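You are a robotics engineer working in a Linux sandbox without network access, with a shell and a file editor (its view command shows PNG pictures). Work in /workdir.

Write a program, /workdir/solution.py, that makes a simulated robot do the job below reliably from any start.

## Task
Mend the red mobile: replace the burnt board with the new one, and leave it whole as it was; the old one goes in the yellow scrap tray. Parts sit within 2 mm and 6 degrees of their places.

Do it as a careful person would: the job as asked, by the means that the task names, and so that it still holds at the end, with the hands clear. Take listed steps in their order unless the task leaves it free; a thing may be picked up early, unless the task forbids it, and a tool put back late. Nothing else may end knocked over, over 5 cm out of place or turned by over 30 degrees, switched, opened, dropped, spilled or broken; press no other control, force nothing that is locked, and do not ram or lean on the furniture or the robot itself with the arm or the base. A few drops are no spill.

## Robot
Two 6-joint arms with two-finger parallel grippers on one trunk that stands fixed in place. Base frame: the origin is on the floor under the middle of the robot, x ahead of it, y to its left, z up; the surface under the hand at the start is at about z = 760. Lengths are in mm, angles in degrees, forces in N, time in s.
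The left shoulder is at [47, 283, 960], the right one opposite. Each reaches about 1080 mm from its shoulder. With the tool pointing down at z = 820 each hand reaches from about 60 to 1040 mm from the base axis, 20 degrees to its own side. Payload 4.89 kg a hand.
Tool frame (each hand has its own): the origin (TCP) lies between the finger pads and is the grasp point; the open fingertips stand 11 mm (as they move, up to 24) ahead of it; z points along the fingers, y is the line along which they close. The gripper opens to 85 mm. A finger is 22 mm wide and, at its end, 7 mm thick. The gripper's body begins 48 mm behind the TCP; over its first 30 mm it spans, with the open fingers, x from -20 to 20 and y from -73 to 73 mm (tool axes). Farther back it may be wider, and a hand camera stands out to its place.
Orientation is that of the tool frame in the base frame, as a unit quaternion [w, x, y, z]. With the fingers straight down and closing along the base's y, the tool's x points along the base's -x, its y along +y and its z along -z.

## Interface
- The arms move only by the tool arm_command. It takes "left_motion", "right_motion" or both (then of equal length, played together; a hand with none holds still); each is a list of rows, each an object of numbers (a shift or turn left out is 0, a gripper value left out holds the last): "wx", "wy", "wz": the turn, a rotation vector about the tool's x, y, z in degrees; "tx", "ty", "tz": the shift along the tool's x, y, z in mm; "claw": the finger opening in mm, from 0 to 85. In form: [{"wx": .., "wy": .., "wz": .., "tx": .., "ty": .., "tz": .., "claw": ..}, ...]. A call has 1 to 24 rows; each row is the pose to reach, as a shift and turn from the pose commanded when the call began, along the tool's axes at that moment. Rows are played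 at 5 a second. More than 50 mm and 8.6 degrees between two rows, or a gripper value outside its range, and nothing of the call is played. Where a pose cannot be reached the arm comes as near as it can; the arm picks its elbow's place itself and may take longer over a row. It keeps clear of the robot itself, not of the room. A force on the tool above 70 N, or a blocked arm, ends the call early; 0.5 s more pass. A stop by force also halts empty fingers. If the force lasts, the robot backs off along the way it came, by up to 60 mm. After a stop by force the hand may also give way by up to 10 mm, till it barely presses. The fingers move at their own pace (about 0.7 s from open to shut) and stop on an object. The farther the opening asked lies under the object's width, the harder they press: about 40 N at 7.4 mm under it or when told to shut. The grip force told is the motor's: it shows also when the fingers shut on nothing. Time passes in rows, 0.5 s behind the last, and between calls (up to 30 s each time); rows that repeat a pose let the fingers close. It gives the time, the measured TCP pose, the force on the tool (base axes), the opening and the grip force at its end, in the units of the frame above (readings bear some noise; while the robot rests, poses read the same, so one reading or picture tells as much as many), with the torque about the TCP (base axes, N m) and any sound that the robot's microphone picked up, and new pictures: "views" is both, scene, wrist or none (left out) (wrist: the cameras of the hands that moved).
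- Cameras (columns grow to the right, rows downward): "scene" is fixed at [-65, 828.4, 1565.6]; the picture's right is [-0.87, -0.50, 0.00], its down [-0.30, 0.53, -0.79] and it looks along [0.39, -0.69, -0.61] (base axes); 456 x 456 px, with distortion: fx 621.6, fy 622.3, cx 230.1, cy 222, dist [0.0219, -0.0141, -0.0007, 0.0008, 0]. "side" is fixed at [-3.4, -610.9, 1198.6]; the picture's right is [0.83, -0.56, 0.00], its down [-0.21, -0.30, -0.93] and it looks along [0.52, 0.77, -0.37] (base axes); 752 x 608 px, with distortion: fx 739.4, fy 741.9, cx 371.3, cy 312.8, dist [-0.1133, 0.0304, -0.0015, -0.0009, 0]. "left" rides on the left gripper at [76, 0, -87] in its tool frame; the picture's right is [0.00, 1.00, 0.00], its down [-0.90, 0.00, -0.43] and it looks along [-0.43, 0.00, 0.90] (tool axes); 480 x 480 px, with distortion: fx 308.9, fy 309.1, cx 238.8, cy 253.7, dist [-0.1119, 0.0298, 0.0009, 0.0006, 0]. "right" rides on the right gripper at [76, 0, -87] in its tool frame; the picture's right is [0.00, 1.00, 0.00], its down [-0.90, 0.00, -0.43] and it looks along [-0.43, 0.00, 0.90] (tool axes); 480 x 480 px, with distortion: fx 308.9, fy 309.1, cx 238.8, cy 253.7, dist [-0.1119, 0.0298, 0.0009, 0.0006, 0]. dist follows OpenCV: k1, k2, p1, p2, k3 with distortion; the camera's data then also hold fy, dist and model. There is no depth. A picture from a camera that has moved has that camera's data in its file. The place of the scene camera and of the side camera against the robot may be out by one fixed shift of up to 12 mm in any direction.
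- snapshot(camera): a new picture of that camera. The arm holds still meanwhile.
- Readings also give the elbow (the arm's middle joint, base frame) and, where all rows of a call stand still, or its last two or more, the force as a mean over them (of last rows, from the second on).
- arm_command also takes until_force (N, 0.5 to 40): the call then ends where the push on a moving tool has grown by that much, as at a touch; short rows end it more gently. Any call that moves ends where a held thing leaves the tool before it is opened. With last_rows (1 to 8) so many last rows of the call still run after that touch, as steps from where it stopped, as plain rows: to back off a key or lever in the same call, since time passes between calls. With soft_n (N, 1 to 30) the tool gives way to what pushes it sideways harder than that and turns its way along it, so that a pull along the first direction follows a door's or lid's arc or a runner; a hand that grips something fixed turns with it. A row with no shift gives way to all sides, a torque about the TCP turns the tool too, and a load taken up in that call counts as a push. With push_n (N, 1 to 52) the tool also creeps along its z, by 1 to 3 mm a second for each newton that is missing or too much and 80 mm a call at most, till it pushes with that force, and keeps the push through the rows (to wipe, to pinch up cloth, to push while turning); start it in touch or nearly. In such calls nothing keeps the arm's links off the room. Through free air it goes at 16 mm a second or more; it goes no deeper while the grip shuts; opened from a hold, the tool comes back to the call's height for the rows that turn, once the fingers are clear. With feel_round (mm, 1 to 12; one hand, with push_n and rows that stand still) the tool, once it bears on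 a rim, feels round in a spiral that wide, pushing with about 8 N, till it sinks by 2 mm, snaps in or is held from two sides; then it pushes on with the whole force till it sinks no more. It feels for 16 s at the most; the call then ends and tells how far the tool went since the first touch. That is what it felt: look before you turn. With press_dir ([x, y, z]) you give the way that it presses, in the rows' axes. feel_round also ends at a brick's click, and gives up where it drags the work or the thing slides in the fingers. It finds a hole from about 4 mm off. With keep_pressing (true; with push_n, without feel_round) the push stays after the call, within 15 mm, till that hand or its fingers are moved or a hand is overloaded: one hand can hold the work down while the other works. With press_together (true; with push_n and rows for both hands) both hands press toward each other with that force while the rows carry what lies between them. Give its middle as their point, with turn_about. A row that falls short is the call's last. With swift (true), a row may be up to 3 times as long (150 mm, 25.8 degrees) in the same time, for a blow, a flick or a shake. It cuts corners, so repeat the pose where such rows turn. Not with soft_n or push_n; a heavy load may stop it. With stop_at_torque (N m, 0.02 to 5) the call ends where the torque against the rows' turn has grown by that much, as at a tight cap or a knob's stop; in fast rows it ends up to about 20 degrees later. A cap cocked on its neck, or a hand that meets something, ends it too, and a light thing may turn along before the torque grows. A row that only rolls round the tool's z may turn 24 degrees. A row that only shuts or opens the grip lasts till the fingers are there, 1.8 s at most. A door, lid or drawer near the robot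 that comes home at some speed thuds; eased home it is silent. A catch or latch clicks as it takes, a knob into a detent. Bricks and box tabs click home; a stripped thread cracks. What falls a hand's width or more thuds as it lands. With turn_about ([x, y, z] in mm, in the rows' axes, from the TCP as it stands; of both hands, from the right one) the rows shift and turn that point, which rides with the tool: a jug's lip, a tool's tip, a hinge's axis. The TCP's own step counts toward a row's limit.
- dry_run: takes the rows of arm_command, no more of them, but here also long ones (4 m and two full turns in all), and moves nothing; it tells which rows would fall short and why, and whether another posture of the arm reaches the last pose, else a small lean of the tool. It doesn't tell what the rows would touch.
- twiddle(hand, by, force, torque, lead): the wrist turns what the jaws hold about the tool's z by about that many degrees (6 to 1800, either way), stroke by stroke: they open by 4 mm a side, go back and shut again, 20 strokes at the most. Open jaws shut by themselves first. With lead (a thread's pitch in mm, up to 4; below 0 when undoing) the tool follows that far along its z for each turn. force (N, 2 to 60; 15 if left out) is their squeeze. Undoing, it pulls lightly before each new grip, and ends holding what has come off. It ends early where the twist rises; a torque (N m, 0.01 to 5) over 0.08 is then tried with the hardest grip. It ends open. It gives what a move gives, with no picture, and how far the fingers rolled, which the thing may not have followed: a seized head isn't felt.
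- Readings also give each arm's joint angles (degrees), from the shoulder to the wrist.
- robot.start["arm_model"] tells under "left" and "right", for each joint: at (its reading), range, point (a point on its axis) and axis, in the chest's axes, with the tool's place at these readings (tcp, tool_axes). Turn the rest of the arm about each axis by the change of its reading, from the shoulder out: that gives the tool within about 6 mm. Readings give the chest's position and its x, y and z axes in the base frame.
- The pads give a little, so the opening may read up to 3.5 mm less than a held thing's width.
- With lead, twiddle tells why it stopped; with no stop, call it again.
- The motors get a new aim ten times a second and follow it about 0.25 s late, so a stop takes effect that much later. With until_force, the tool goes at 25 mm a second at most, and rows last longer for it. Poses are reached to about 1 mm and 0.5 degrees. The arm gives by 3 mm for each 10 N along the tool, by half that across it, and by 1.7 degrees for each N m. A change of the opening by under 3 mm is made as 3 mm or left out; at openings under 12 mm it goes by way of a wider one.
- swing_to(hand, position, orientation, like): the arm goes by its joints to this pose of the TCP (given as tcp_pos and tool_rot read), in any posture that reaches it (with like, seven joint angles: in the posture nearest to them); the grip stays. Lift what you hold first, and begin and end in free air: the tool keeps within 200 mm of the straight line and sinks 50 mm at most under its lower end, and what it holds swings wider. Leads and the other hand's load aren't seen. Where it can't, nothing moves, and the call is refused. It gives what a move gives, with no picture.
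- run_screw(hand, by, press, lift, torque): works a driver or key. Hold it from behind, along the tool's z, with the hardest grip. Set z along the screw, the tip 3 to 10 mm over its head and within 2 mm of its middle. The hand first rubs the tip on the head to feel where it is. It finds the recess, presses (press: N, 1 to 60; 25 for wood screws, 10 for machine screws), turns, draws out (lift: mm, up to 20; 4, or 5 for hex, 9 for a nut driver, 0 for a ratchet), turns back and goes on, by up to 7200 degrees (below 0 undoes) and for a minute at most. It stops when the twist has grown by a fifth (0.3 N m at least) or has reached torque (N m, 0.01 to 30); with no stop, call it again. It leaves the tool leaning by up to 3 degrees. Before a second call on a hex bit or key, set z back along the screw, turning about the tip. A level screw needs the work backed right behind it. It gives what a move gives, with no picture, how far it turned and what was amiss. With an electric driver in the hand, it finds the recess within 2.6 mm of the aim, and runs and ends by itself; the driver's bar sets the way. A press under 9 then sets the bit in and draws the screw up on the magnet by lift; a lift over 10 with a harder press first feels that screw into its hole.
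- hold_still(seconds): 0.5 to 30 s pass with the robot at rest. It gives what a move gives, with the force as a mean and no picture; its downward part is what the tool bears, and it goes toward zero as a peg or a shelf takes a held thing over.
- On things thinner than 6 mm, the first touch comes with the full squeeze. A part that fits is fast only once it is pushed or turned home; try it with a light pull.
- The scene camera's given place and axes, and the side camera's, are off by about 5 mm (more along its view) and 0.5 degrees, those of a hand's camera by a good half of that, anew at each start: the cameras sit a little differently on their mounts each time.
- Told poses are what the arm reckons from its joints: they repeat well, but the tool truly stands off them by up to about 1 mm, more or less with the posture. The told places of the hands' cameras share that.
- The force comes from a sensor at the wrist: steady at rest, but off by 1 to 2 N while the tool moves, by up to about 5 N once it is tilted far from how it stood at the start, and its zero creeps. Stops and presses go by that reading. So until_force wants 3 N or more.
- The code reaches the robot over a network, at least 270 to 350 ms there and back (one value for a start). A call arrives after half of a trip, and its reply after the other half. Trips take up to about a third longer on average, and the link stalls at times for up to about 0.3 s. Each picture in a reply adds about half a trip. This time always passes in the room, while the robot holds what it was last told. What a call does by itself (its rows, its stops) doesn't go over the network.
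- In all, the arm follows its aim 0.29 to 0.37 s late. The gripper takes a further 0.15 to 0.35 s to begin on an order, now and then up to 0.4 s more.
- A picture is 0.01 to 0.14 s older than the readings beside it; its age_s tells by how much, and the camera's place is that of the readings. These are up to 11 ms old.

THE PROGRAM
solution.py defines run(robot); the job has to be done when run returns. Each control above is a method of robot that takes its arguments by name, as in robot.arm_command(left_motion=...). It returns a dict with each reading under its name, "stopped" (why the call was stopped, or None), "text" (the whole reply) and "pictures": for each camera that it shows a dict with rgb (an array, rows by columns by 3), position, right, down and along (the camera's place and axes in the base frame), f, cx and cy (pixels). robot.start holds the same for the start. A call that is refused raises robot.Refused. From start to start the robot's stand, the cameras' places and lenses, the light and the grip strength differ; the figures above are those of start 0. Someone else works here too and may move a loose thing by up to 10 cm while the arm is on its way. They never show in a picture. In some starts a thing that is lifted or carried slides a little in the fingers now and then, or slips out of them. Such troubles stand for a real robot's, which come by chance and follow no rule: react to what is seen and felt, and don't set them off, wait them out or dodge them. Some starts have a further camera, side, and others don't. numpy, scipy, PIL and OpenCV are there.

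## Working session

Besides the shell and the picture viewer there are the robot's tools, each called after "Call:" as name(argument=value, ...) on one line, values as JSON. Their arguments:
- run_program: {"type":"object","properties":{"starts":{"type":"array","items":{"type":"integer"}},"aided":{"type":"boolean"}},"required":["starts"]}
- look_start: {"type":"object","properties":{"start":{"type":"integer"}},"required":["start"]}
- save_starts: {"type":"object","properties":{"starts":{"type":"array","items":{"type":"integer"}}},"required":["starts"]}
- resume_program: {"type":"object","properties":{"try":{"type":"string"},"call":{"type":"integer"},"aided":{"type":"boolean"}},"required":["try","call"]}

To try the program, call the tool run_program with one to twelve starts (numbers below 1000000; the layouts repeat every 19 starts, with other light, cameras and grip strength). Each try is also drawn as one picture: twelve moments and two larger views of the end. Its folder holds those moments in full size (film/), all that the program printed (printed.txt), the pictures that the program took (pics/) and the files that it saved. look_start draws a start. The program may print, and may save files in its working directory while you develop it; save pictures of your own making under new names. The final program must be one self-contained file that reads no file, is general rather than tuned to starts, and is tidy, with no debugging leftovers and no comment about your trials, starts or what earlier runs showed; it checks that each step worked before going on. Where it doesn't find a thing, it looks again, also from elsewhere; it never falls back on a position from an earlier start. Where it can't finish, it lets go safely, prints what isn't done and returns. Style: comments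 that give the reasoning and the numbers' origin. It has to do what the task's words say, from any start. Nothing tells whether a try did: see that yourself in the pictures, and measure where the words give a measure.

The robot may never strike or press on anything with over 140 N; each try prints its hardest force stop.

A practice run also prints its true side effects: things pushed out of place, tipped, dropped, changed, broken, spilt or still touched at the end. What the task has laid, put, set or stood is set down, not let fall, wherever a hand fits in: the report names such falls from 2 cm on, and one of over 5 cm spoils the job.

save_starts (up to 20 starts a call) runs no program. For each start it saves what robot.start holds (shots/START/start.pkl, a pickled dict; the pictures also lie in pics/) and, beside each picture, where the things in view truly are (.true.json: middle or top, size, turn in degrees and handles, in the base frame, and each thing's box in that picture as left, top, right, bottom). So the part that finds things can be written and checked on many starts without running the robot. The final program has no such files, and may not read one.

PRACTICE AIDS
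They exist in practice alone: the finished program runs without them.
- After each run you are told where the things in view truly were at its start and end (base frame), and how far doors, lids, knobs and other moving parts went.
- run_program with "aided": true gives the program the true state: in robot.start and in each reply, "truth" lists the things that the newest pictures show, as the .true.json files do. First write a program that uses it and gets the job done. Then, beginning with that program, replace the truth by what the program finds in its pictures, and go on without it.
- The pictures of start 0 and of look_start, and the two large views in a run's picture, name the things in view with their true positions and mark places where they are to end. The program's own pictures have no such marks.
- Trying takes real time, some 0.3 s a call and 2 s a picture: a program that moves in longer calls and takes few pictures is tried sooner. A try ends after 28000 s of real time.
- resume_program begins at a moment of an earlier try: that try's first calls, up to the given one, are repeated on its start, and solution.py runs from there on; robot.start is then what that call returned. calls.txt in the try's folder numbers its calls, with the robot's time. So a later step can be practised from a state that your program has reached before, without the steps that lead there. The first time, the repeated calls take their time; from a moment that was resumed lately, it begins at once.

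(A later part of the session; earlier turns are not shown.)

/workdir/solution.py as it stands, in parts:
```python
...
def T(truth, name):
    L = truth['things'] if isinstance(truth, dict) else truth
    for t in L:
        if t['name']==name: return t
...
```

View /workdir/z.png

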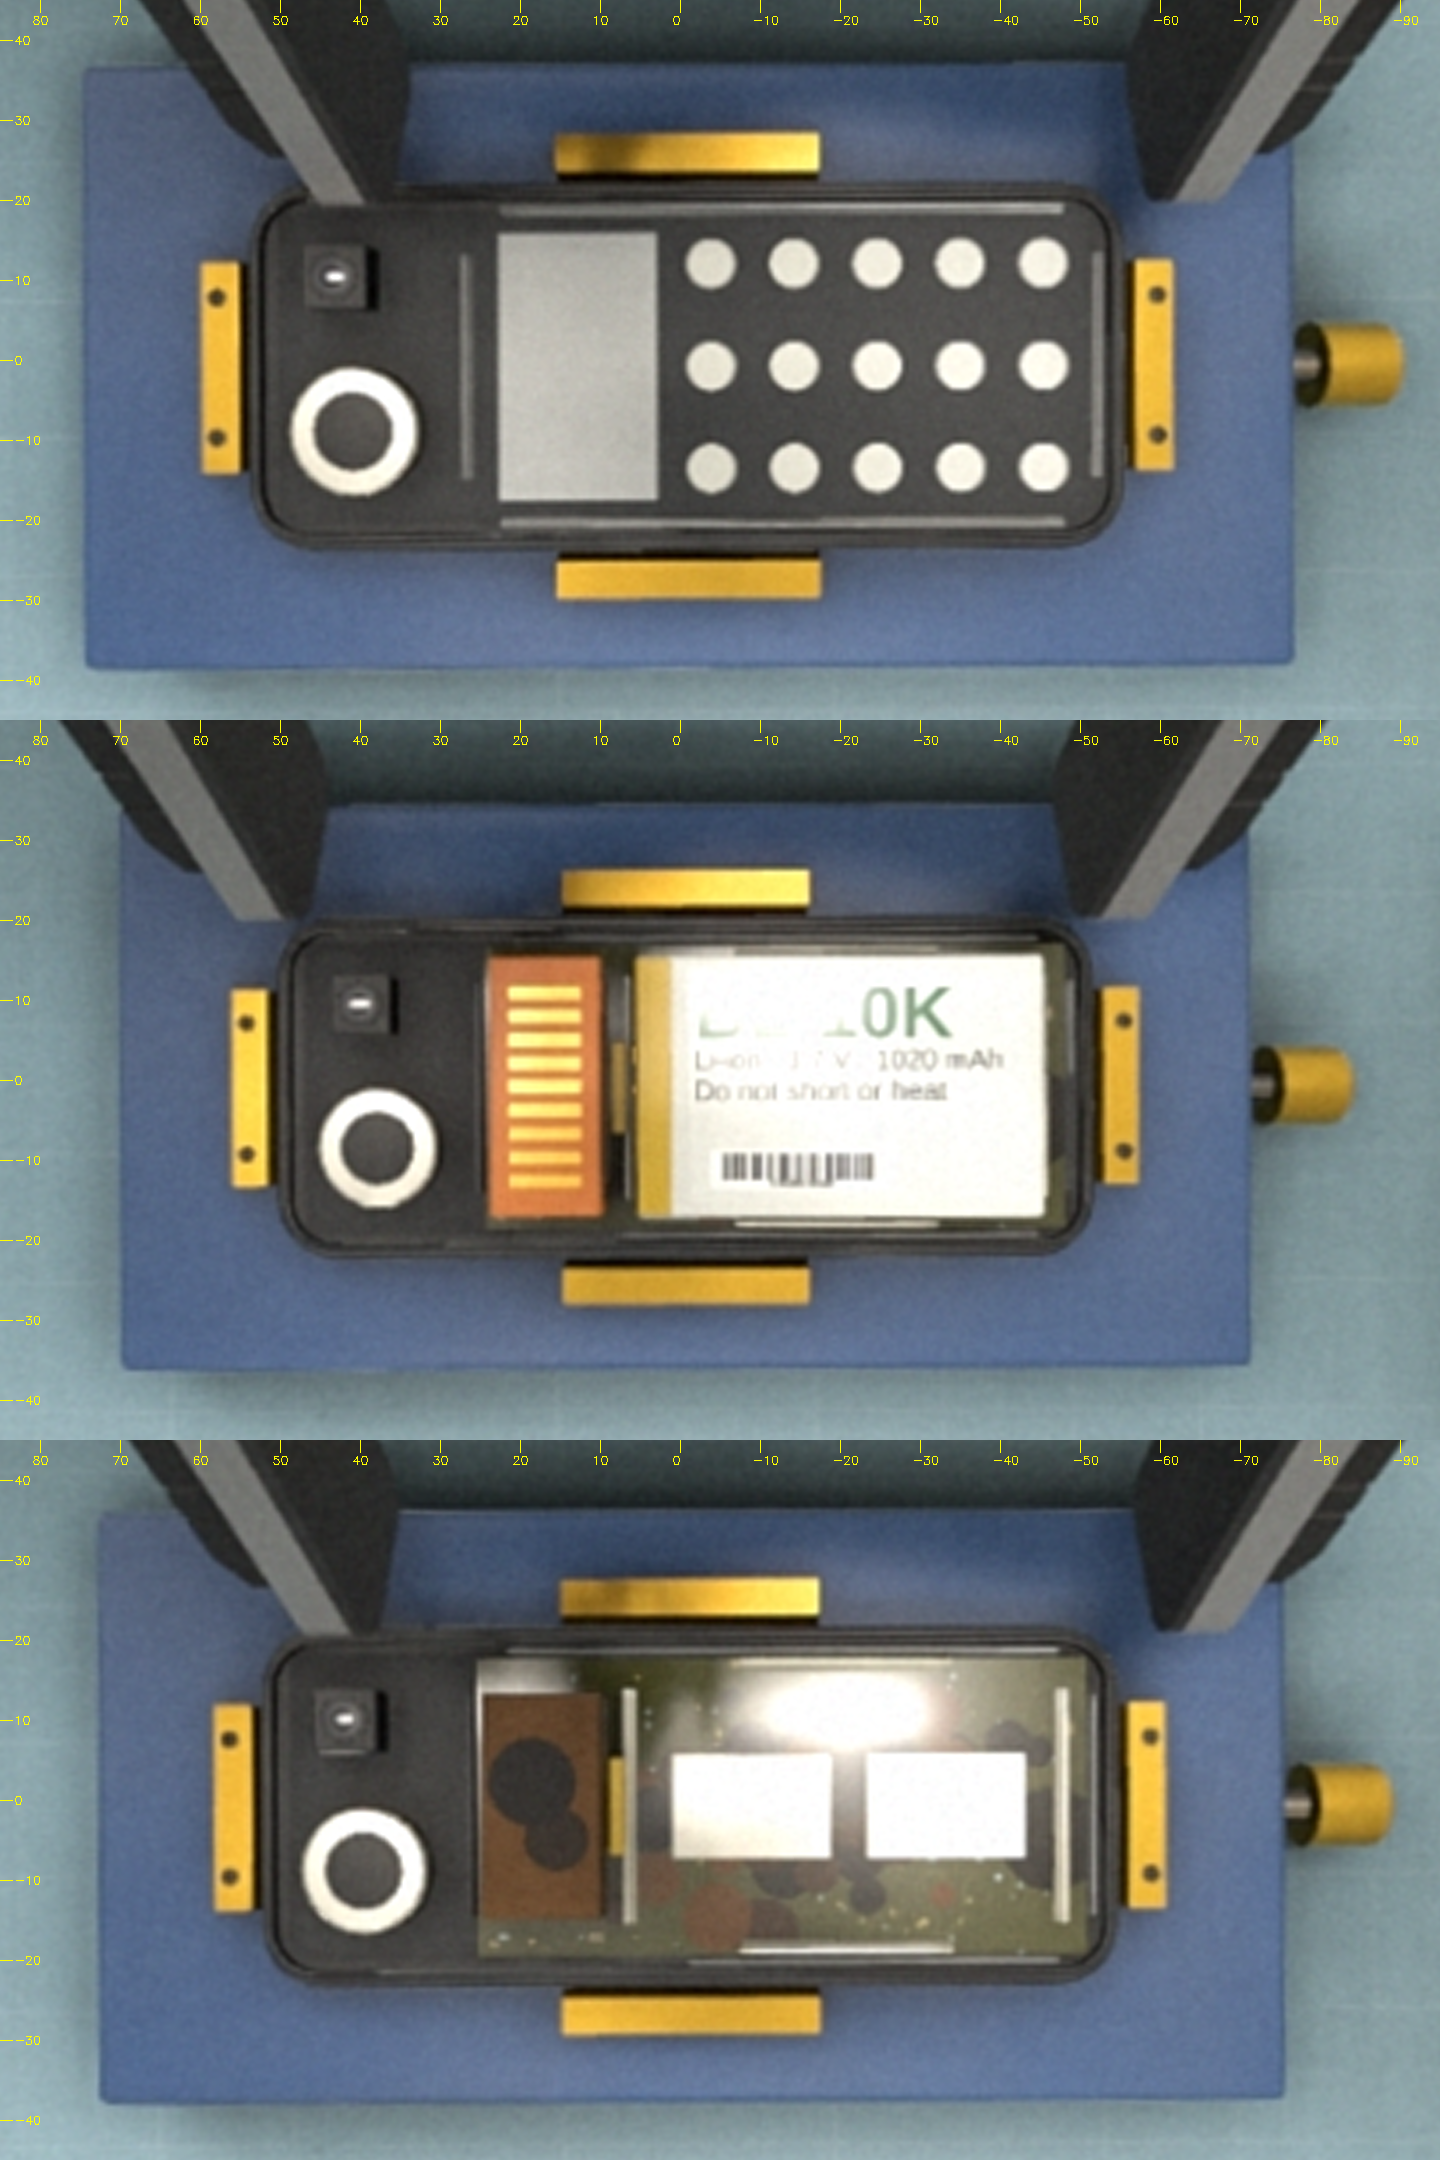

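```bash
cd /workdir/dev && cat > lib1.py <<'EOF'
import numpy as np, cv2, json, pickle, math
from scipy.spatial.transform import Rotation as Rot
np.set_printoptions(suppress=True,precision=2)
def quat_R(q):
    return Rot.from_quat([q[1], q[2], q[3], q[0]]).as_matrix()
DOWN = np.diag([-1.0, 1.0, -1.0])
def Rz(a): return Rot.from_euler('z', a, degrees=True).as_matrix()
def Ry(a): return Rot.from_euler('y', a, degrees=True).as_matrix()
def Rx(a): return Rot.from_euler('x', a, degrees=True).as_matrix()
def tool(yaw=0, pitch=0, roll=0):
    return Rz(yaw) @ DOWN @ Ry(-pitch) @ Rx(roll)
def reach(w): return float(np.interp(w,[0,14,25,38,47,60,85],[24.2,24.2,24.0,22.8,21.4,18.9,10.8]))
PARTS=('new board','small battery','aerial clip','battery cover','burnt board','keypad shell','scrap tray','phone holder','leaflet')
class Bot:
    def __init__(s, robot):
        s.r = robot; s.last = robot.start; s.n=0; s.known={}
        s.C={h:[s.pos(h),s.rot(h)] for h in ('left','right')}
        s.note(robot.start.get('truth'))
    def note(s,truth):
        for t in truth or []:
            if t['name'] in PARTS and 'centre' in t:
                o=s.known.get(t['name'])
                if o is None or o['centre']!=t['centre'] or o['yaw']!=t['yaw'] or o['tilt']!=t['tilt']:
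                    print('       truth',t['name'],t['centre'],t['yaw'],t['tilt'],t['foot_top_z'])
                s.known[t['name']]=t
    def pos(s, h='left'): return np.array(s.last[h+'_tcp_pos'], float)
    def rot(s, h='left'): return quat_R(s.last[h+'_tool_rot'])
    def say(s, tag='',h='left'):
        L=s.last; R=s.rot(h)
        print('%-8s t=%.1f'%(tag,L['time_s']), L[h+'_tcp_pos'], np.round(Rot.from_matrix(R@DOWN.T).as_euler('xyz',degrees=True),1), 'F', L[h+'_force'], 'op', L[h+'_opening'], 'g', L[h+'_gripper_force'], (L.get('stopped') or '')[:110], {k:v for k,v in L.items() if not k.startswith(('left','right','chest','stopped')) and k not in ('pictures','text','truth','time_s','arm_model')} or '')
    def go(s, p=None, R=None, step=30, astep=8, claw=None, hold=0, h='left', **kw):
        p0,R0=s.C[h]
        p=p0 if p is None else np.array(p,float)
        if R is None: R=R0
        d=R0.T@(p-p0); w=Rot.from_matrix(R0.T@R).as_rotvec(degrees=True)
        n=max(1,int(math.ceil(max(np.linalg.norm(d)/step,np.linalg.norm(w)/astep))))
        if n+hold>24:
            f=24/(n+hold+1)*0.9
            s.go(p0+f*(p-p0),R0@Rot.from_rotvec(w*f,degrees=True).as_matrix(),step,astep,claw,0,h,**kw)
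            if s.last['stopped']: return s.last
            return s.go(p,R,step,astep,claw,hold,h,**kw)
        rows=[dict(zip(('tx','ty','tz','wx','wy','wz'),[float(v) for v in np.r_[d*i/n,w*i/n]])) for i in list(range(1,n+1))+[n]*hold]
        if claw is not None:
            for r in rows: r['claw']=float(claw)
        s.last=s.r.arm_command(**{h+'_motion':rows},**kw)
        if s.last['stopped']:
            L=np.linalg.norm(p-p0)
            f=np.clip((s.pos(h)-p0)@(p-p0)/L**2,0,1) if L>0.1 else 1
            s.C[h]=[p0+f*(p-p0),R0@Rot.from_rotvec(w*f,degrees=True).as_matrix()]
        else: s.C[h]=[p,R]
        if 'push_n' in kw: s.C[h][0]=np.r_[s.C[h][0][:2],s.pos(h)[2]]
        if (s.last['stopped'] and 'as much as was asked' not in s.last['stopped']) or 'heard' in s.last:
            s.say('!!'); print('   ',s.last['stopped'])
        if 'out of reach' in s.last['text']: raise Exception(s.last['text'])
        return s.last
    def by(s,d,**kw): return s.go(s.C['left'][0]+np.array(d,float),**kw)
    def grip(s,w): return s.go(claw=w)
    def snap(s, tag=None, cam='left'):
        r = s.r.snapshot(camera=cam)
        pic = r['pictures'][cam]; s.note(r.get('truth'))
        if tag:
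            s.n+=1
            pickle.dump(dict(pic=pic, known=dict(s.known), last={k:v for k,v in s.last.items() if k not in('pictures','arm_model','truth')}), open('s%03d_%s.pkl'%(s.n,tag),'wb'))
        return pic
    def cam_at(s, target, dist, yaw=0, pitch=0, roll=0):
        R = tool(yaw,pitch,roll)
        along = R @ np.array([-0.4305,0,0.9026])
        return np.array(target,float) - along*dist - R @ np.array([76,0,-87.]), R
EOF
cat > e7.py <<'EOF'
SPEC={'battery cover':(0,47,3.0,40),'aerial clip':(2,33,1.5,25),'small battery':(0,34,2,25),'burnt board':(30.5,28,3.3,25),'new board':(30.5,28,3.3,25)}
def run(robot):
    b = Bot(robot)
    x0,y0 = b.known['battery cover']['centre'][:2]
    b.go([x0,-600,1100],h='right')
    R=tool(-90)
    b.go([b.pos()[0],b.pos()[1],1085])
    b.go([x0-40,y0+60,1085],R)
    b.go([x0-20,y0+30,930],R); b.snap('over')
    def tour(tag,t,views):
        for d,yaw,pitch,roll in views:
            b.go(*b.cam_at(t,d,yaw,pitch,roll),hold=1); b.snap(tag)
    CAL=[(160,-90,0,0),(150,-90,-25,0),(150,-90,20,0),(150,-45,0,0),(150,0,0,0),(150,-90,0,15),(220,-90,0,0)]
    def where(n):
        t=b.known[n]; return np.array(t['centre'][:2]),t['foot_top_z'][0],t['yaw']
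    def pick(n):
        off,w,tip,F=SPEC[n]
        for k in range(4):
            xy,z,yaw=where(n); g=xy+Rz(yaw+90)[:2,1]*off
            b.go([*b.C['left'][0][:2],max(838,b.pos()[2])])
            b.go([*g,838],tool(yaw),claw=w+12,hold=1); b.snap('above_'+n[:3]+n[-3:])
            if np.linalg.norm(where(n)[0]-xy)<1.5: break
            print('MOVED',n)
        b.go([*g,z+tip+reach(w)],step=10,hold=1); b.snap('pre_'+n[:3]+n[-3:])
        b.grip(w-F/5); b.say('grip')
        b.by([0,0,8],step=1.5); b.say('pulled')
        b.go([*g,805+tip+reach(w)],step=10); b.say('lifted'); b.snap('held_'+n[:3]+n[-3:])
    def put(n,xy,z,press=0):
        off,w,tip,F=SPEC[n]
        g=np.array(xy)+[0,off]
        b.go([*g,b.C['left'][0][2]],R,step=20); b.say('carried')
        b.snap('carried_'+n[:3]+n[-3:])
        b.go([*g,z+tip+reach(w)+6],step=10); b.snap('hover_'+n[:3]+n[-3:]); b.say('hover')
        b.go([*g,z+tip+reach(w)-4],step=0.8,until_force=3); b.say('touch')
        if press:
            for k in range(7):
                b.by([0,0,-1.0],hold=2); b.say('press')
                if b.last['left_force'][2]>press: break
            b.snap('pressed_'+n[:3]+n[-3:])
            b.go([*g,b.pos()[2]]); b.say('eased')
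        b.grip(w+12)
        b.go([*g,838],step=15); b.snap('left_'+n[:3]+n[-3:])
    tour('closed',[x0,y0,795],CAL)
    pick('battery cover'); put('battery cover',[x0-115,y0-50],766)
    b.grip(85); tour('open',[x0,y0,795],CAL[:5])
    pick('aerial clip'); put('aerial clip',[x0-115,y0+45],766)
    pick('small battery'); put('small battery',[x0-115,y0+110],766)
    b.grip(85); tour('burnt',[x0,y0,795],CAL[:3])
    b.go([x0,y0,900],R); b.snap('over')
    pick('burnt board'); put('burnt board',b.known['scrap tray']['centre'][:2],770)
    b.grip(85); tour('empty',[x0,y0,795],CAL[:5])
    tour('newb',[*where('new board')[0],777],CAL[:5])
    pick('new board'); put('new board',[x0,y0-12],786)
    b.grip(85); tour('batt',[*where('small battery')[0],777],CAL[:5])
    pick('small battery'); put('small battery',[x0,y0-20],788)
    b.grip(85); tour('clip',[*where('aerial clip')[0],777],CAL[:5])
    pick('aerial clip'); put('aerial clip',[x0,y0+18],790,press=16)
    b.grip(85); tour('cover',[*where('battery cover')[0],777],CAL[:5])
    pick('battery cover'); put('battery cover',[x0,y0],786.5,press=20)
    b.grip(85); tour('end',[x0,y0,795],CAL[:3])
EOF
cat lib1.py e7.py > ../solution.py
```

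```text
(no output)
```

Call:
run_program(starts=[6,12,2,3], aided=true)

```text
start 6: the program ran to its end; ended at 376 s after 254 calls; force stops 0; side effects: none; picture: runs/009_start6/film.png
truly, at the start (base frame, mm): new board middle [515.0, 115.0, 777.0], turned -90.0 degrees; keypad shell middle [505.0, -60.0, 787.0], turned -90.0 degrees; battery cover middle [505.0, -60.0, 792.0], turned -90.0 degrees; yellow scrap tray top [495.0, -265.0, 770.0], turned -90.0 degrees; leaflet middle [695.0, -20.0, 893.0], turned -90.0 degrees; volume key middle [813.0, -507.0, 763.0], turned 67.0 degrees; sim card middle [830.0, -455.0, 762.0], turned 92.0 degrees; sim card middle [830.0, -476.0, 762.0], turned -177.0 degrees; sim tray middle [837.0, -498.0, 765.0], turned 95.0 degrees; suction cup middle [700.0, 240.0, 781.0], turned 90.0 degrees; phone holder middle [505.0, -67.0, 775.0], turned -90.0 degrees; fingerprint sensor middle [861.0, -469.0, 763.0], turned 86.0 degrees; cleaning brush middle [862.0, -317.0, 772.0], turned 63.0 degrees; job board middle [455.0, -60.0, 766.0], turned -90.0 degrees; picture frame middle [603.0, -726.0, 818.0], turned 90.0 degrees; scrap tray middle [495.0, -265.0, 775.0], turned -90.0 degrees
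truly, at the end (base frame, mm): new board middle [514.0, 115.0, 777.0], turned -89.0 degrees; keypad shell middle [505.0, -60.0, 787.0], turned -90.0 degrees; battery cover middle [505.0, -60.0, 793.0], turned -90.0 degrees; burnt board middle [498.0, -154.0, 785.0], turned -90.0 degrees; yellow scrap tray top [495.0, -267.0, 770.0], turned -90.0 degrees; phone holder middle [505.0, -67.0, 775.0], turned -90.0 degrees; job board middle [455.0, -60.0, 766.0], turned -90.0 degrees; leaflet middle [695.0, -20.0, 893.0], turned -90.0 degrees; scrap tray middle [495.0, -267.0, 775.0], turned -90.0 degrees; picture frame middle [603.0, -726.0, 818.0], turned 90.0 degrees; picture frame strut middle [525.0, -726.0, 798.0], turned to 0.0 degrees (shut -88.0, open 0.0); suction cup middle [700.0, 240.0, 781.0], turned 90.0 degrees; inner frame middle [885.0, -158.0, 766.0], turned -1.0 degrees; precision screwdriver middle [836.0, -277.0, 770.0], turned 61.0 degrees; back cover middle [889.0, -155.0, 761.0], turned 1.0 degrees; screwdriver swivel cap middle [866.0, -225.0, 770.0], turned to -0.0 degrees (shut 0.0, open 360.0)
truly, parts that move: picture frame strut turns from -88 (shut) to 0 (open) degrees: 0 at the start, 0 to 0 on the way, 0 at the end; screwdriver swivel cap turns from 0 (shut) to 360 (open) degrees: -0 at the start, -0 to -0 on the way, -0 at the end
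  -0.  -89.8] F [-2.8, 4.0, 7.1] op 33.1 g 14.8  
press    t=304.1 [505.5, -39.5, 812.9] [  0.2  -0.1 -89.8] F [-2.4, 2.8, 8.9] op 33.1 g 15.2  
press    t=305.6 [505.7, -39.4, 812.0] [  0.2  -0.  -89.8] F [-3.3, 4.8, 10.1] op 33.1 g 15.2  
       truth aerial clip [506.0, -43.0, 794.0] -90.0 2 [790.0, 798.0]
eased    t=307.4 [505.6, -39.2, 812.5] [  0.2  -0.  -89.8] F [-1.1, 2.1, 1.2] op 33.1 g 14.7  
       truth aerial clip [505.0, -42.0, 794.0] -90.0 0 [791.0, 797.0]
grip     t=337.7 [390.9, -109.8, 790.7] [  0.2  -0.  -89.7] F [0.3, -0.2, 0.7] op 47.3 g 24.4  
pulled   t=339.9 [390.7, -109.7, 798.9] [  0.2  -0.  -89.7] F [0.0, -0.3, -0.5] op 47.3 g 24.1  
lifted   t=341.7 [390.6, -109.7, 829.8] [  0.2  -0.  -89.7] F [-0.2, -0.4, -0.4] op 47.3 g 24.0  
       truth battery cover [391.0, -110.0, 811.0] -90.0 0 [805.0, 817.0]
carried  t=344.6 [505.3, -59.8, 830.4] [  0.2  -0.  -89.8] F [0.0, -0.3, 0.2] op 47.3 g 24.5  
       truth battery cover [505.0, -60.0, 812.0] -90.0 0 [806.0, 818.0]
       truth battery cover [505.0, -60.0, 799.0] -90.0 0 [793.0, 805.0]
       truth burnt board [498.0, -153.0, 785.0] -90.0 11 [773.0, 797.0]
hover    t=346.5 [505.6, -59.8, 817.8] [  0.2  -0.  -89.7] F [0.1, 0.5, 0.2] op 47.3 g 24.7  
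touch    t=350.0 [505.5, -59.7, 812.4] [  0.2  -0.1 -89.7] F [-0.4, -0.3, 0.8] op 47.3 g 24.3 stopped in row 10 (left hand): the force on the tool changed by as much as was asked; the commanded pose now l 
press    t=351.7 [505.6, -59.6, 812.2] [  0.2  -0.2 -89.7] F [-0.5, 0.2, 2.0] op 47.3 g 24.6  
press    t=353.3 [505.6, -59.6, 812.1] [  0.2  -0.3 -89.8] F [-0.7, 0.7, 4.7] op 47.3 g 24.3  
press    t=355.0 [505.6, -59.7, 812.0] [  0.2  -0.2 -89.8] F [-1.4, 1.5, 7.1] op 47.3 g 24.5  
press    t=356.6 [505.6, -59.8, 812.0] [  0.2  -0.1 -89.8] F [-1.7, 1.6, 9.3] op 47.3 g 24.4  
press    t=358.2 [505.6, -59.8, 811.9] [  0.1  -0.1 -89.8] F [-2.4, 1.8, 11.8] op 47.3 g 24.4  
press    t=359.8 [505.6, -59.8, 811.9] [  0.1   0.1 -89.8] F [-3.0, 2.5, 13.9] op 47.3 g 24.0  
press    t=361.4 [505.7, -60.0, 811.9] [  0.1   0.1 -89.8] F [-2.9, 2.3, 16.0] op 47.3 g 24.6  
       truth battery cover [506.0, -60.0, 793.0] -90.0 0 [787.0, 799.0]
       truth burnt board [498.0, -154.0, 785.0] -90.0 8 [776.0, 794.0]
       truth scrap tray [495.0, -267.0, 775.0] -90.0 0 [766.0, 784.0]
eased    t=363.0 [505.5, -60.0, 812.2] [  0.3   0.2 -89.7] F [-0.7, -0.6, 0.7] op 46.7 g 23.8  
       truth battery cover [505.0, -60.0, 793.0] -90.0 0 [787.0, 800.0]

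start 12: the program ran to its end; ended at 386 s after 254 calls; force stops 0; side effects: none; picture: runs/009_start12/film.png
truly, at the start (base frame, mm): new board middle [415.0, 165.0, 777.0], turned -90.0 degrees; keypad shell middle [405.0, -10.0, 787.0], turned -90.0 degrees; battery cover middle [405.0, -10.0, 792.0], turned -90.0 degrees; yellow scrap tray top [395.0, -215.0, 770.0], turned -90.0 degrees; leaflet middle [595.0, 30.0, 893.0], turned -90.0 degrees; suction cup middle [600.0, 290.0, 781.0], turned 90.0 degrees; scrap tray middle [395.0, -215.0, 775.0], turned -90.0 degrees; cleaning brush middle [762.0, -267.0, 772.0], turned 63.0 degrees; sim card middle [730.0, -405.0, 762.0], turned 92.0 degrees; precision screwdriver middle [736.0, -227.0, 770.0], turned 61.0 degrees; sim card middle [730.0, -426.0, 762.0], turned -177.0 degrees; volume key middle [713.0, -457.0, 763.0], turned 67.0 degrees; phone holder middle [405.0, -17.0, 775.0], turned -90.0 degrees; sim tray middle [737.0, -448.0, 765.0], turned 95.0 degrees; fingerprint sensor middle [761.0, -419.0, 763.0], turned 86.0 degrees; screwdriver swivel cap middle [766.0, -175.0, 770.0], turned to -0.0 degrees (shut 0.0, open 360.0)
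truly, at the end (base frame, mm): new board middle [405.0, -22.0, 790.0], turned -90.0 degrees; keypad shell middle [405.0, -10.0, 787.0], turned -90.0 degrees; battery cover middle [405.0, -10.0, 793.0], turned -90.0 degrees; burnt board middle [395.0, -215.0, 774.0], turned -90.0 degrees; yellow scrap tray top [395.0, -215.0, 770.0], turned -90.0 degrees; phone holder middle [405.0, -17.0, 775.0], turned -90.0 degrees; job board middle [355.0, -10.0, 766.0], turned -90.0 degrees; leaflet middle [595.0, 30.0, 893.0], turned -90.0 degrees; scrap tray middle [395.0, -215.0, 775.0], turned -90.0 degrees; picture frame middle [503.0, -676.0, 818.0], turned 90.0 degrees; picture frame strut middle [425.0, -676.0, 798.0], turned to 0.0 degrees (shut -88.0, open 0.0); suction cup middle [600.0, 290.0, 781.0], turned 90.0 degrees; inner frame middle [785.0, -108.0, 766.0], turned -1.0 degrees; precision screwdriver middle [736.0, -227.0, 770.0], turned 61.0 degrees; back cover middle [789.0, -105.0, 761.0], turned 1.0 degrees; screwdriver swivel cap middle [766.0, -175.0, 770.0], turned to -0.0 degrees (shut 0.0, open 360.0)
truly, parts that move: screwdriver swivel cap turns from 0 (shut) to 360 (open) degrees: -0 at the start, -0 to -0 on the way, -0 at the end; picture frame strut turns from -88 (shut) to 0 (open) degrees: 0 at the start, 0 to 0 on the way, 0 at the end
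.2 -90.2] F [-1.7, 1.9, 10.7] op 33.1 g 18.4  
!!       t=312.0 [405.3, 10.3, 812.9] [  0.2   0.  -90.2] F [-2.4, 2.8, 11.1] op 33.1 g 18.3  {'heard': 'snap'}
    None
press    t=312.0 [405.3, 10.3, 812.9] [  0.2   0.  -90.2] F [-2.4, 2.8, 11.1] op 33.1 g 18.3  {'heard': 'snap'}
press    t=313.6 [405.3, 10.3, 812.7] [  0.2   0.  -90.2] F [-2.1, 3.0, 11.1] op 33.1 g 18.5  
press    t=315.3 [405.3, 10.3, 812.5] [  0.2  -0.1 -90.2] F [-2.1, 2.1, 13.0] op 32.8 g 18.7  
       truth aerial clip [405.0, 8.0, 793.0] -90.0 1 [790.0, 796.0]
eased    t=317.1 [405.3, 10.3, 812.4] [  0.    0.  -90.2] F [0.7, -0.5, 1.1] op 32.8 g 18.0  
       truth aerial clip [405.0, 8.0, 793.0] -90.0 0 [790.0, 796.0]
       truth burnt board [395.0, -215.0, 774.0] -90.0 0 [770.0, 777.0]
grip     t=347.6 [290.9, -59.8, 790.0] [  0.   -0.2 -90. ] F [0.8, 0.1, -0.2] op 46.7 g 30.1  
pulled   t=349.8 [290.6, -59.6, 798.1] [  0.   -0.2 -90. ] F [0.5, 0.3, 0.1] op 46.7 g 30.4  
lifted   t=351.6 [290.6, -59.5, 828.8] [  0.   -0.2 -90. ] F [0.3, 1.0, -0.2] op 46.7 g 30.4  
       truth battery cover [290.0, -60.0, 811.0] -90.0 0 [805.0, 816.0]
carried  t=354.6 [405.4, -10.2, 829.0] [  0.   -0.2 -90. ] F [-0.4, 0.1, 0.0] op 46.7 g 30.3  
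       truth battery cover [405.0, -10.0, 811.0] -90.0 0 [805.0, 816.0]
       truth battery cover [405.0, -10.0, 799.0] -90.0 0 [793.0, 804.0]
hover    t=356.6 [405.4, -10.1, 816.9] [  0.   -0.2 -90. ] F [-0.5, 0.0, 0.1] op 46.7 g 29.9  
touch    t=360.1 [405.3, -9.9, 811.4] [  0.   -0.2 -90. ] F [-0.4, 0.2, 0.5] op 46.7 g 29.8 stopped in row 11 (left hand): the force on the tool changed by as much as was asked; the commanded pose now l 
press    t=361.7 [405.4, -10.0, 811.3] [  0.   -0.2 -90. ] F [-0.7, 0.5, 2.7] op 46.7 g 30.3  
press    t=363.4 [405.5, -10.0, 811.3] [  0.   -0.2 -90. ] F [-1.1, 0.7, 5.1] op 46.7 g 30.1  
press    t=365.1 [405.6, -10.0, 811.2] [  0.   -0.2 -90. ] F [-1.3, 1.7, 7.4] op 46.7 g 30.1  
press    t=366.7 [405.7, -10.0, 811.2] [  0.   -0.2 -90. ] F [-1.9, 2.1, 10.4] op 46.7 g 30.0  
press    t=368.4 [405.8, -10.0, 811.2] [  0.   -0.2 -90. ] F [-2.8, 2.8, 12.7] op 46.7 g 30.7  
press    t=370.0 [405.8, -10.0, 811.1] [ -0.   -0.2 -89.8] F [-3.2, 3.5, 15.5] op 46.7 g 30.1  
press    t=371.6 [405.7, -10.0, 811.0] [ -0.   -0.2 -89.8] F [-4.0, 3.6, 18.1] op 46.7 g 30.1  
       truth battery cover [405.0, -10.0, 793.0] -90.0 0 [787.0, 799.0]
eased    t=373.4 [405.6, -9.9, 811.3] [  0.   -0.2 -90. ] F [-0.7, 1.1, 0.9] op 46.7 g 30.4

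start 2: the program ran to its end; ended at 362 s after 254 calls; force stops 0; side effects: none; picture: runs/009_start2/film.png
truly, at the start (base frame, mm): new board middle [465.0, 115.0, 777.0], turned -90.0 degrees; keypad shell middle [455.0, -60.0, 787.0], turned -90.0 degrees; battery cover middle [455.0, -60.0, 792.0], turned -90.0 degrees; yellow scrap tray top [445.0, -265.0, 770.0], turned -90.0 degrees; suction cup middle [650.0, 240.0, 781.0], turned 90.0 degrees; warming plate power key middle [755.0, 420.0, 793.0], slid to -0.0 (shut 0.0, open 2.0); leaflet middle [645.0, -20.0, 893.0], turned -90.0 degrees; warming plate middle [685.0, 500.0, 794.0], turned 90.0 degrees; magnifying glass middle [845.0, 410.0, 769.0], turned 98.0 degrees; sim card middle [780.0, -455.0, 762.0], turned 92.0 degrees; cleaning brush middle [812.0, -317.0, 772.0], turned 63.0 degrees; scrap tray middle [445.0, -265.0, 775.0], turned -90.0 degrees; sim card middle [780.0, -476.0, 762.0], turned -177.0 degrees; volume key middle [763.0, -507.0, 763.0], turned 67.0 degrees; precision screwdriver middle [786.0, -277.0, 770.0], turned 61.0 degrees; sim tray middle [787.0, -498.0, 765.0], turned 95.0 degrees
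truly, at the end (base frame, mm): new board middle [456.0, -72.0, 790.0], turned -90.0 degrees; keypad shell middle [455.0, -60.0, 787.0], turned -90.0 degrees; battery cover middle [455.0, -60.0, 793.0], turned -90.0 degrees; burnt board middle [446.0, -265.0, 774.0], turned -90.0 degrees; yellow scrap tray top [445.0, -265.0, 770.0], turned -90.0 degrees; phone holder middle [455.0, -67.0, 775.0], turned -90.0 degrees; job board middle [405.0, -60.0, 766.0], turned -90.0 degrees; leaflet middle [645.0, -20.0, 893.0], turned -90.0 degrees; scrap tray middle [445.0, -265.0, 775.0], turned -90.0 degrees; picture frame middle [553.0, -726.0, 818.0], turned 90.0 degrees; picture frame strut middle [475.0, -726.0, 798.0], turned to 0.0 degrees (shut -88.0, open 0.0); suction cup middle [650.0, 240.0, 781.0], turned 90.0 degrees; inner frame middle [835.0, -158.0, 766.0], turned -1.0 degrees; back cover middle [839.0, -155.0, 761.0], turned 1.0 degrees; precision screwdriver middle [786.0, -277.0, 770.0], turned 61.0 degrees; screwdriver swivel cap middle [816.0, -225.0, 770.0], turned to -0.0 degrees (shut 0.0, open 360.0)
truly, parts that move: warming plate power key slides from 0 (shut) to 2 (open) mm: -0 at the start, -0 to -0 on the way, -0 at the end; warming plate heat dial turns from 0 (shut) to 240 (open) degrees: 0 at the start, 0 to 0 on the way, 0 at the end; screwdriver swivel cap turns from 0 (shut) to 360 (open) degrees: -0 at the start, -0 to -0 on the way, -0 at the end; picture frame strut turns from -88 (shut) to 0 (open) degrees: 0 at the start, 0 to 0 on the way, 0 at the end
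] F [-2.1, 1.6, 10.4] op 32.8 g 16.9  
press    t=292.4 [455.1, -39.6, 815.8] [  0.1  -0.1 -90. ] F [-2.6, 2.0, 12.6] op 32.8 g 16.7  
!!       t=293.9 [454.7, -39.2, 815.1] [  0.   0. -90.] F [-3.7, 3.6, 13.2] op 32.8 g 16.7  {'heard': 'snap'}
    None
press    t=293.9 [454.7, -39.2, 815.1] [  0.   0. -90.] F [-3.7, 3.6, 13.2] op 32.8 g 16.7  {'heard': 'snap'}
press    t=295.5 [454.7, -39.2, 815.1] [ -0.2   0.  -90. ] F [-5.3, 4.0, 15.9] op 32.8 g 16.6  
       truth aerial clip [455.0, -42.0, 793.0] -90.0 0 [790.0, 796.0]
eased    t=297.1 [454.7, -39.3, 815.1] [ -0.1   0.1 -90. ] F [-2.2, 1.0, 1.8] op 32.8 g 16.9  
grip     t=325.4 [341.4, -109.3, 791.0] [ -0.    0.2 -90.1] F [0.0, -0.2, 0.8] op 46.8 g 27.3  
pulled   t=327.6 [341.6, -109.4, 798.5] [  0.    0.  -90.1] F [0.1, 0.0, 0.1] op 46.8 g 27.6  
lifted   t=329.3 [341.7, -109.4, 829.6] [  0.    0.  -90.1] F [0.7, 0.7, 0.2] op 46.8 g 27.3  
       truth battery cover [342.0, -110.0, 811.0] -90.0 0 [805.0, 816.0]
carried  t=332.1 [455.8, -59.4, 829.2] [  0.    0.  -90.1] F [0.2, 0.3, 0.7] op 46.8 g 27.2  
       truth battery cover [456.0, -60.0, 810.0] -90.0 0 [804.0, 816.0]
       truth battery cover [456.0, -60.0, 798.0] -90.0 0 [792.0, 804.0]
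hover    t=333.9 [455.3, -59.6, 816.6] [ -0.    0.2 -90.1] F [0.1, 0.1, 0.7] op 46.8 g 27.8  
touch    t=337.2 [455.3, -59.5, 812.2] [ -0.1   0.1 -90.2] F [-0.3, -0.2, 1.3] op 46.8 g 27.5 stopped in row 10 (left hand): the force on the tool changed by as much as was asked; the commanded pose now l 
press    t=338.7 [455.3, -59.5, 812.1] [ -0.1   0.1 -90.2] F [-0.2, -0.2, 3.3] op 46.8 g 27.1  
press    t=340.3 [455.3, -59.5, 812.1] [ -0.1   0.1 -90.2] F [-0.7, 0.4, 5.9] op 46.8 g 27.3  
press    t=341.8 [455.3, -59.6, 812.0] [ -0.1   0.1 -90.2] F [-1.4, 0.9, 8.2] op 46.8 g 27.6  
press    t=343.4 [455.3, -59.6, 812.0] [ -0.1   0.1 -90.2] F [-1.8, 1.2, 10.4] op 46.8 g 27.2  
press    t=344.9 [455.3, -59.7, 812.0] [ -0.1   0.1 -90.2] F [-2.3, 2.1, 12.6] op 46.8 g 27.5  
press    t=346.5 [455.3, -59.7, 811.9] [ -0.1   0.1 -90.2] F [-2.6, 2.3, 15.1] op 46.8 g 27.7  
press    t=348.1 [455.3, -59.7, 811.9] [ -0.1   0.1 -90.2] F [-3.2, 2.7, 17.3] op 46.8 g 28.0  
       truth battery cover [456.0, -60.0, 793.0] -90.0 0 [787.0, 799.0]
eased    t=349.7 [455.2, -59.6, 812.1] [ -0.1   0.1 -90.2] F [-0.1, -0.1, 1.9] op 46.8 g 27.6  
       truth new board [456.0, -72.0, 790.0] -90.0 0 [786.0, 794.0]
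       truth battery cover [455.0, -60.0, 793.0] -90.0 0 [787.0, 799.0]

start 3: the program ran to its end; ended at 379 s after 254 calls; force stops 0; side effects: none; picture: runs/009_start3/film.png
truly, at the start (base frame, mm): new board middle [415.0, 165.0, 777.0], turned -90.0 degrees; keypad shell middle [405.0, -10.0, 787.0], turned -90.0 degrees; battery cover middle [405.0, -10.0, 792.0], turned -90.0 degrees; yellow scrap tray top [395.0, -215.0, 770.0], turned -90.0 degrees; leaflet middle [595.0, 30.0, 893.0], turned -90.0 degrees; precision screwdriver middle [736.0, -228.0, 770.0], turned 60.0 degrees; cleaning brush middle [762.0, -267.0, 772.0], turned 63.0 degrees; screwdriver swivel cap middle [766.0, -175.0, 770.0], turned to -0.0 degrees (shut 0.0, open 360.0); suction cup middle [600.0, 290.0, 781.0], turned 90.0 degrees; inner frame middle [784.0, -108.0, 766.0], turned -1.0 degrees; pry tool middle [824.0, -210.0, 763.0], turned 54.0 degrees; back cover middle [789.0, -105.0, 761.0], turned 0.0 degrees; sim card middle [730.0, -405.0, 762.0], turned 92.0 degrees; repair mat middle [825.0, -325.0, 762.0], turned 90.0 degrees; scrap tray middle [395.0, -215.0, 775.0], turned -90.0 degrees; sim card middle [730.0, -426.0, 762.0], turned -177.0 degrees
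truly, at the end (base frame, mm): new board middle [405.0, -22.0, 790.0], turned -90.0 degrees; keypad shell middle [405.0, -10.0, 787.0], turned -90.0 degrees; battery cover middle [406.0, -10.0, 793.0], turned -90.0 degrees; burnt board middle [396.0, -215.0, 774.0], turned -90.0 degrees; yellow scrap tray top [395.0, -215.0, 770.0], turned -90.0 degrees; phone holder middle [405.0, -18.0, 775.0], turned -90.0 degrees; job board middle [355.0, -10.0, 766.0], turned -90.0 degrees; leaflet middle [595.0, 30.0, 893.0], turned -90.0 degrees; scrap tray middle [395.0, -215.0, 775.0], turned -90.0 degrees; picture frame middle [503.0, -676.0, 818.0], turned 90.0 degrees; picture frame strut middle [425.0, -676.0, 798.0], turned to 0.0 degrees (shut -88.0, open 0.0); suction cup middle [600.0, 290.0, 781.0], turned 90.0 degrees; inner frame middle [784.0, -108.0, 766.0], turned -1.0 degrees; back cover middle [789.0, -105.0, 761.0], turned 0.0 degrees; precision screwdriver middle [736.0, -228.0, 770.0], turned 60.0 degrees; screwdriver swivel cap middle [766.0, -175.0, 770.0], turned to -0.0 degrees (shut 0.0, open 360.0)
truly, parts that move: screwdriver swivel cap turns from 0 (shut) to 360 (open) degrees: -0 at the start, -0 to -0 on the way, -0 at the end; picture frame strut turns from -88 (shut) to 0 (open) degrees: 0 at the start, 0 to 0 on the way, 0 at the end
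.8, 1.4, 9.4] op 33.1 g 17.6  
!!       t=308.9 [405.1, 10.6, 811.5] [  0.2  -0.3 -90.1] F [-4.7, 3.3, 8.3] op 33.1 g 17.9  {'heard': 'snap'}
    None
press    t=308.9 [405.1, 10.6, 811.5] [  0.2  -0.3 -90.1] F [-4.7, 3.3, 8.3] op 33.1 g 17.9  {'heard': 'snap'}
       truth small battery [406.0, -30.0, 792.0] -90.0 2 [788.0, 795.0]
       truth aerial clip [405.0, 8.0, 793.0] -90.0 2 [789.0, 797.0]
       truth phone holder [405.0, -18.0, 775.0] -90.0 0 [766.0, 785.0]
eased    t=310.7 [405.1, 10.5, 811.5] [  0.   -0.2 -90. ] F [-3.8, 3.1, 0.4] op 33.1 g 17.9  
       truth small battery [406.0, -30.0, 792.0] -90.0 3 [788.0, 795.0]
       truth aerial clip [405.0, 8.0, 793.0] -90.0 0 [790.0, 796.0]
       truth burnt board [396.0, -215.0, 774.0] -90.0 0 [770.0, 777.0]
grip     t=341.8 [292.0, -59.7, 790.9] [ -0.   -0.2 -89.9] F [-0.8, 1.1, 0.7] op 46.7 g 30.2  
pulled   t=344.0 [291.8, -59.7, 798.7] [ -0.   -0.2 -89.9] F [-0.7, 1.1, -0.8] op 46.7 g 30.4  
lifted   t=345.8 [291.7, -59.1, 829.9] [  0.1  -0.1 -89.9] F [-0.4, 0.8, -0.6] op 46.7 g 30.1  
       truth battery cover [292.0, -60.0, 811.0] -90.0 0 [805.0, 817.0]
carried  t=348.8 [405.9, -9.6, 829.8] [  0.2   0.2 -90. ] F [-0.8, 0.9, 0.1] op 46.7 g 30.4  
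       truth battery cover [406.0, -10.0, 808.0] -90.0 0 [802.0, 814.0]
       truth battery cover [406.0, -10.0, 795.0] -90.0 0 [789.0, 802.0]
hover    t=350.7 [405.8, -9.7, 817.0] [  0.2   0.2 -90. ] F [-0.6, 1.1, 0.1] op 46.7 g 30.7  
touch    t=353.3 [405.3, -9.6, 814.9] [  0.2   0.2 -90. ] F [-0.9, 0.5, 1.0] op 46.7 g 29.7 stopped in row 6 (left hand): the force on the tool changed by as much as was asked; the commanded pose now li 
press    t=354.9 [405.6, -9.7, 814.7] [  0.   0. -90.] F [-4.1, 1.2, 2.9] op 46.7 g 30.3  
press    t=356.5 [405.5, -9.6, 814.6] [  0.   -0.2 -90. ] F [-3.3, -0.1, 5.6] op 46.7 g 30.7  
press    t=358.1 [405.4, -9.8, 814.6] [  0.2   0.  -90. ] F [-2.2, 2.2, 7.9] op 46.7 g 30.1  
press    t=359.7 [405.5, -9.8, 814.5] [  0.   -0.2 -90. ] F [-3.8, 0.7, 10.3] op 46.7 g 30.2  
press    t=361.4 [405.5, -9.8, 814.5] [  0.   -0.2 -90. ] F [-4.4, 1.0, 13.1] op 46.7 g 30.1  
press    t=362.9 [405.6, -9.8, 814.5] [  0.   -0.2 -90. ] F [-4.7, 1.8, 15.5] op 46.7 g 30.9  
press    t=364.6 [405.6, -9.8, 814.5] [  0.   -0.2 -90. ] F [-5.0, 2.2, 18.0] op 46.7 g 30.0  
       truth battery cover [406.0, -10.0, 793.0] -90.0 0 [787.0, 799.0]
eased    t=366.4 [405.6, -9.5, 814.7] [  0.   -0.2 -90. ] F [-2.4, -0.3, 1.5] op 46.7 g 30.1
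```

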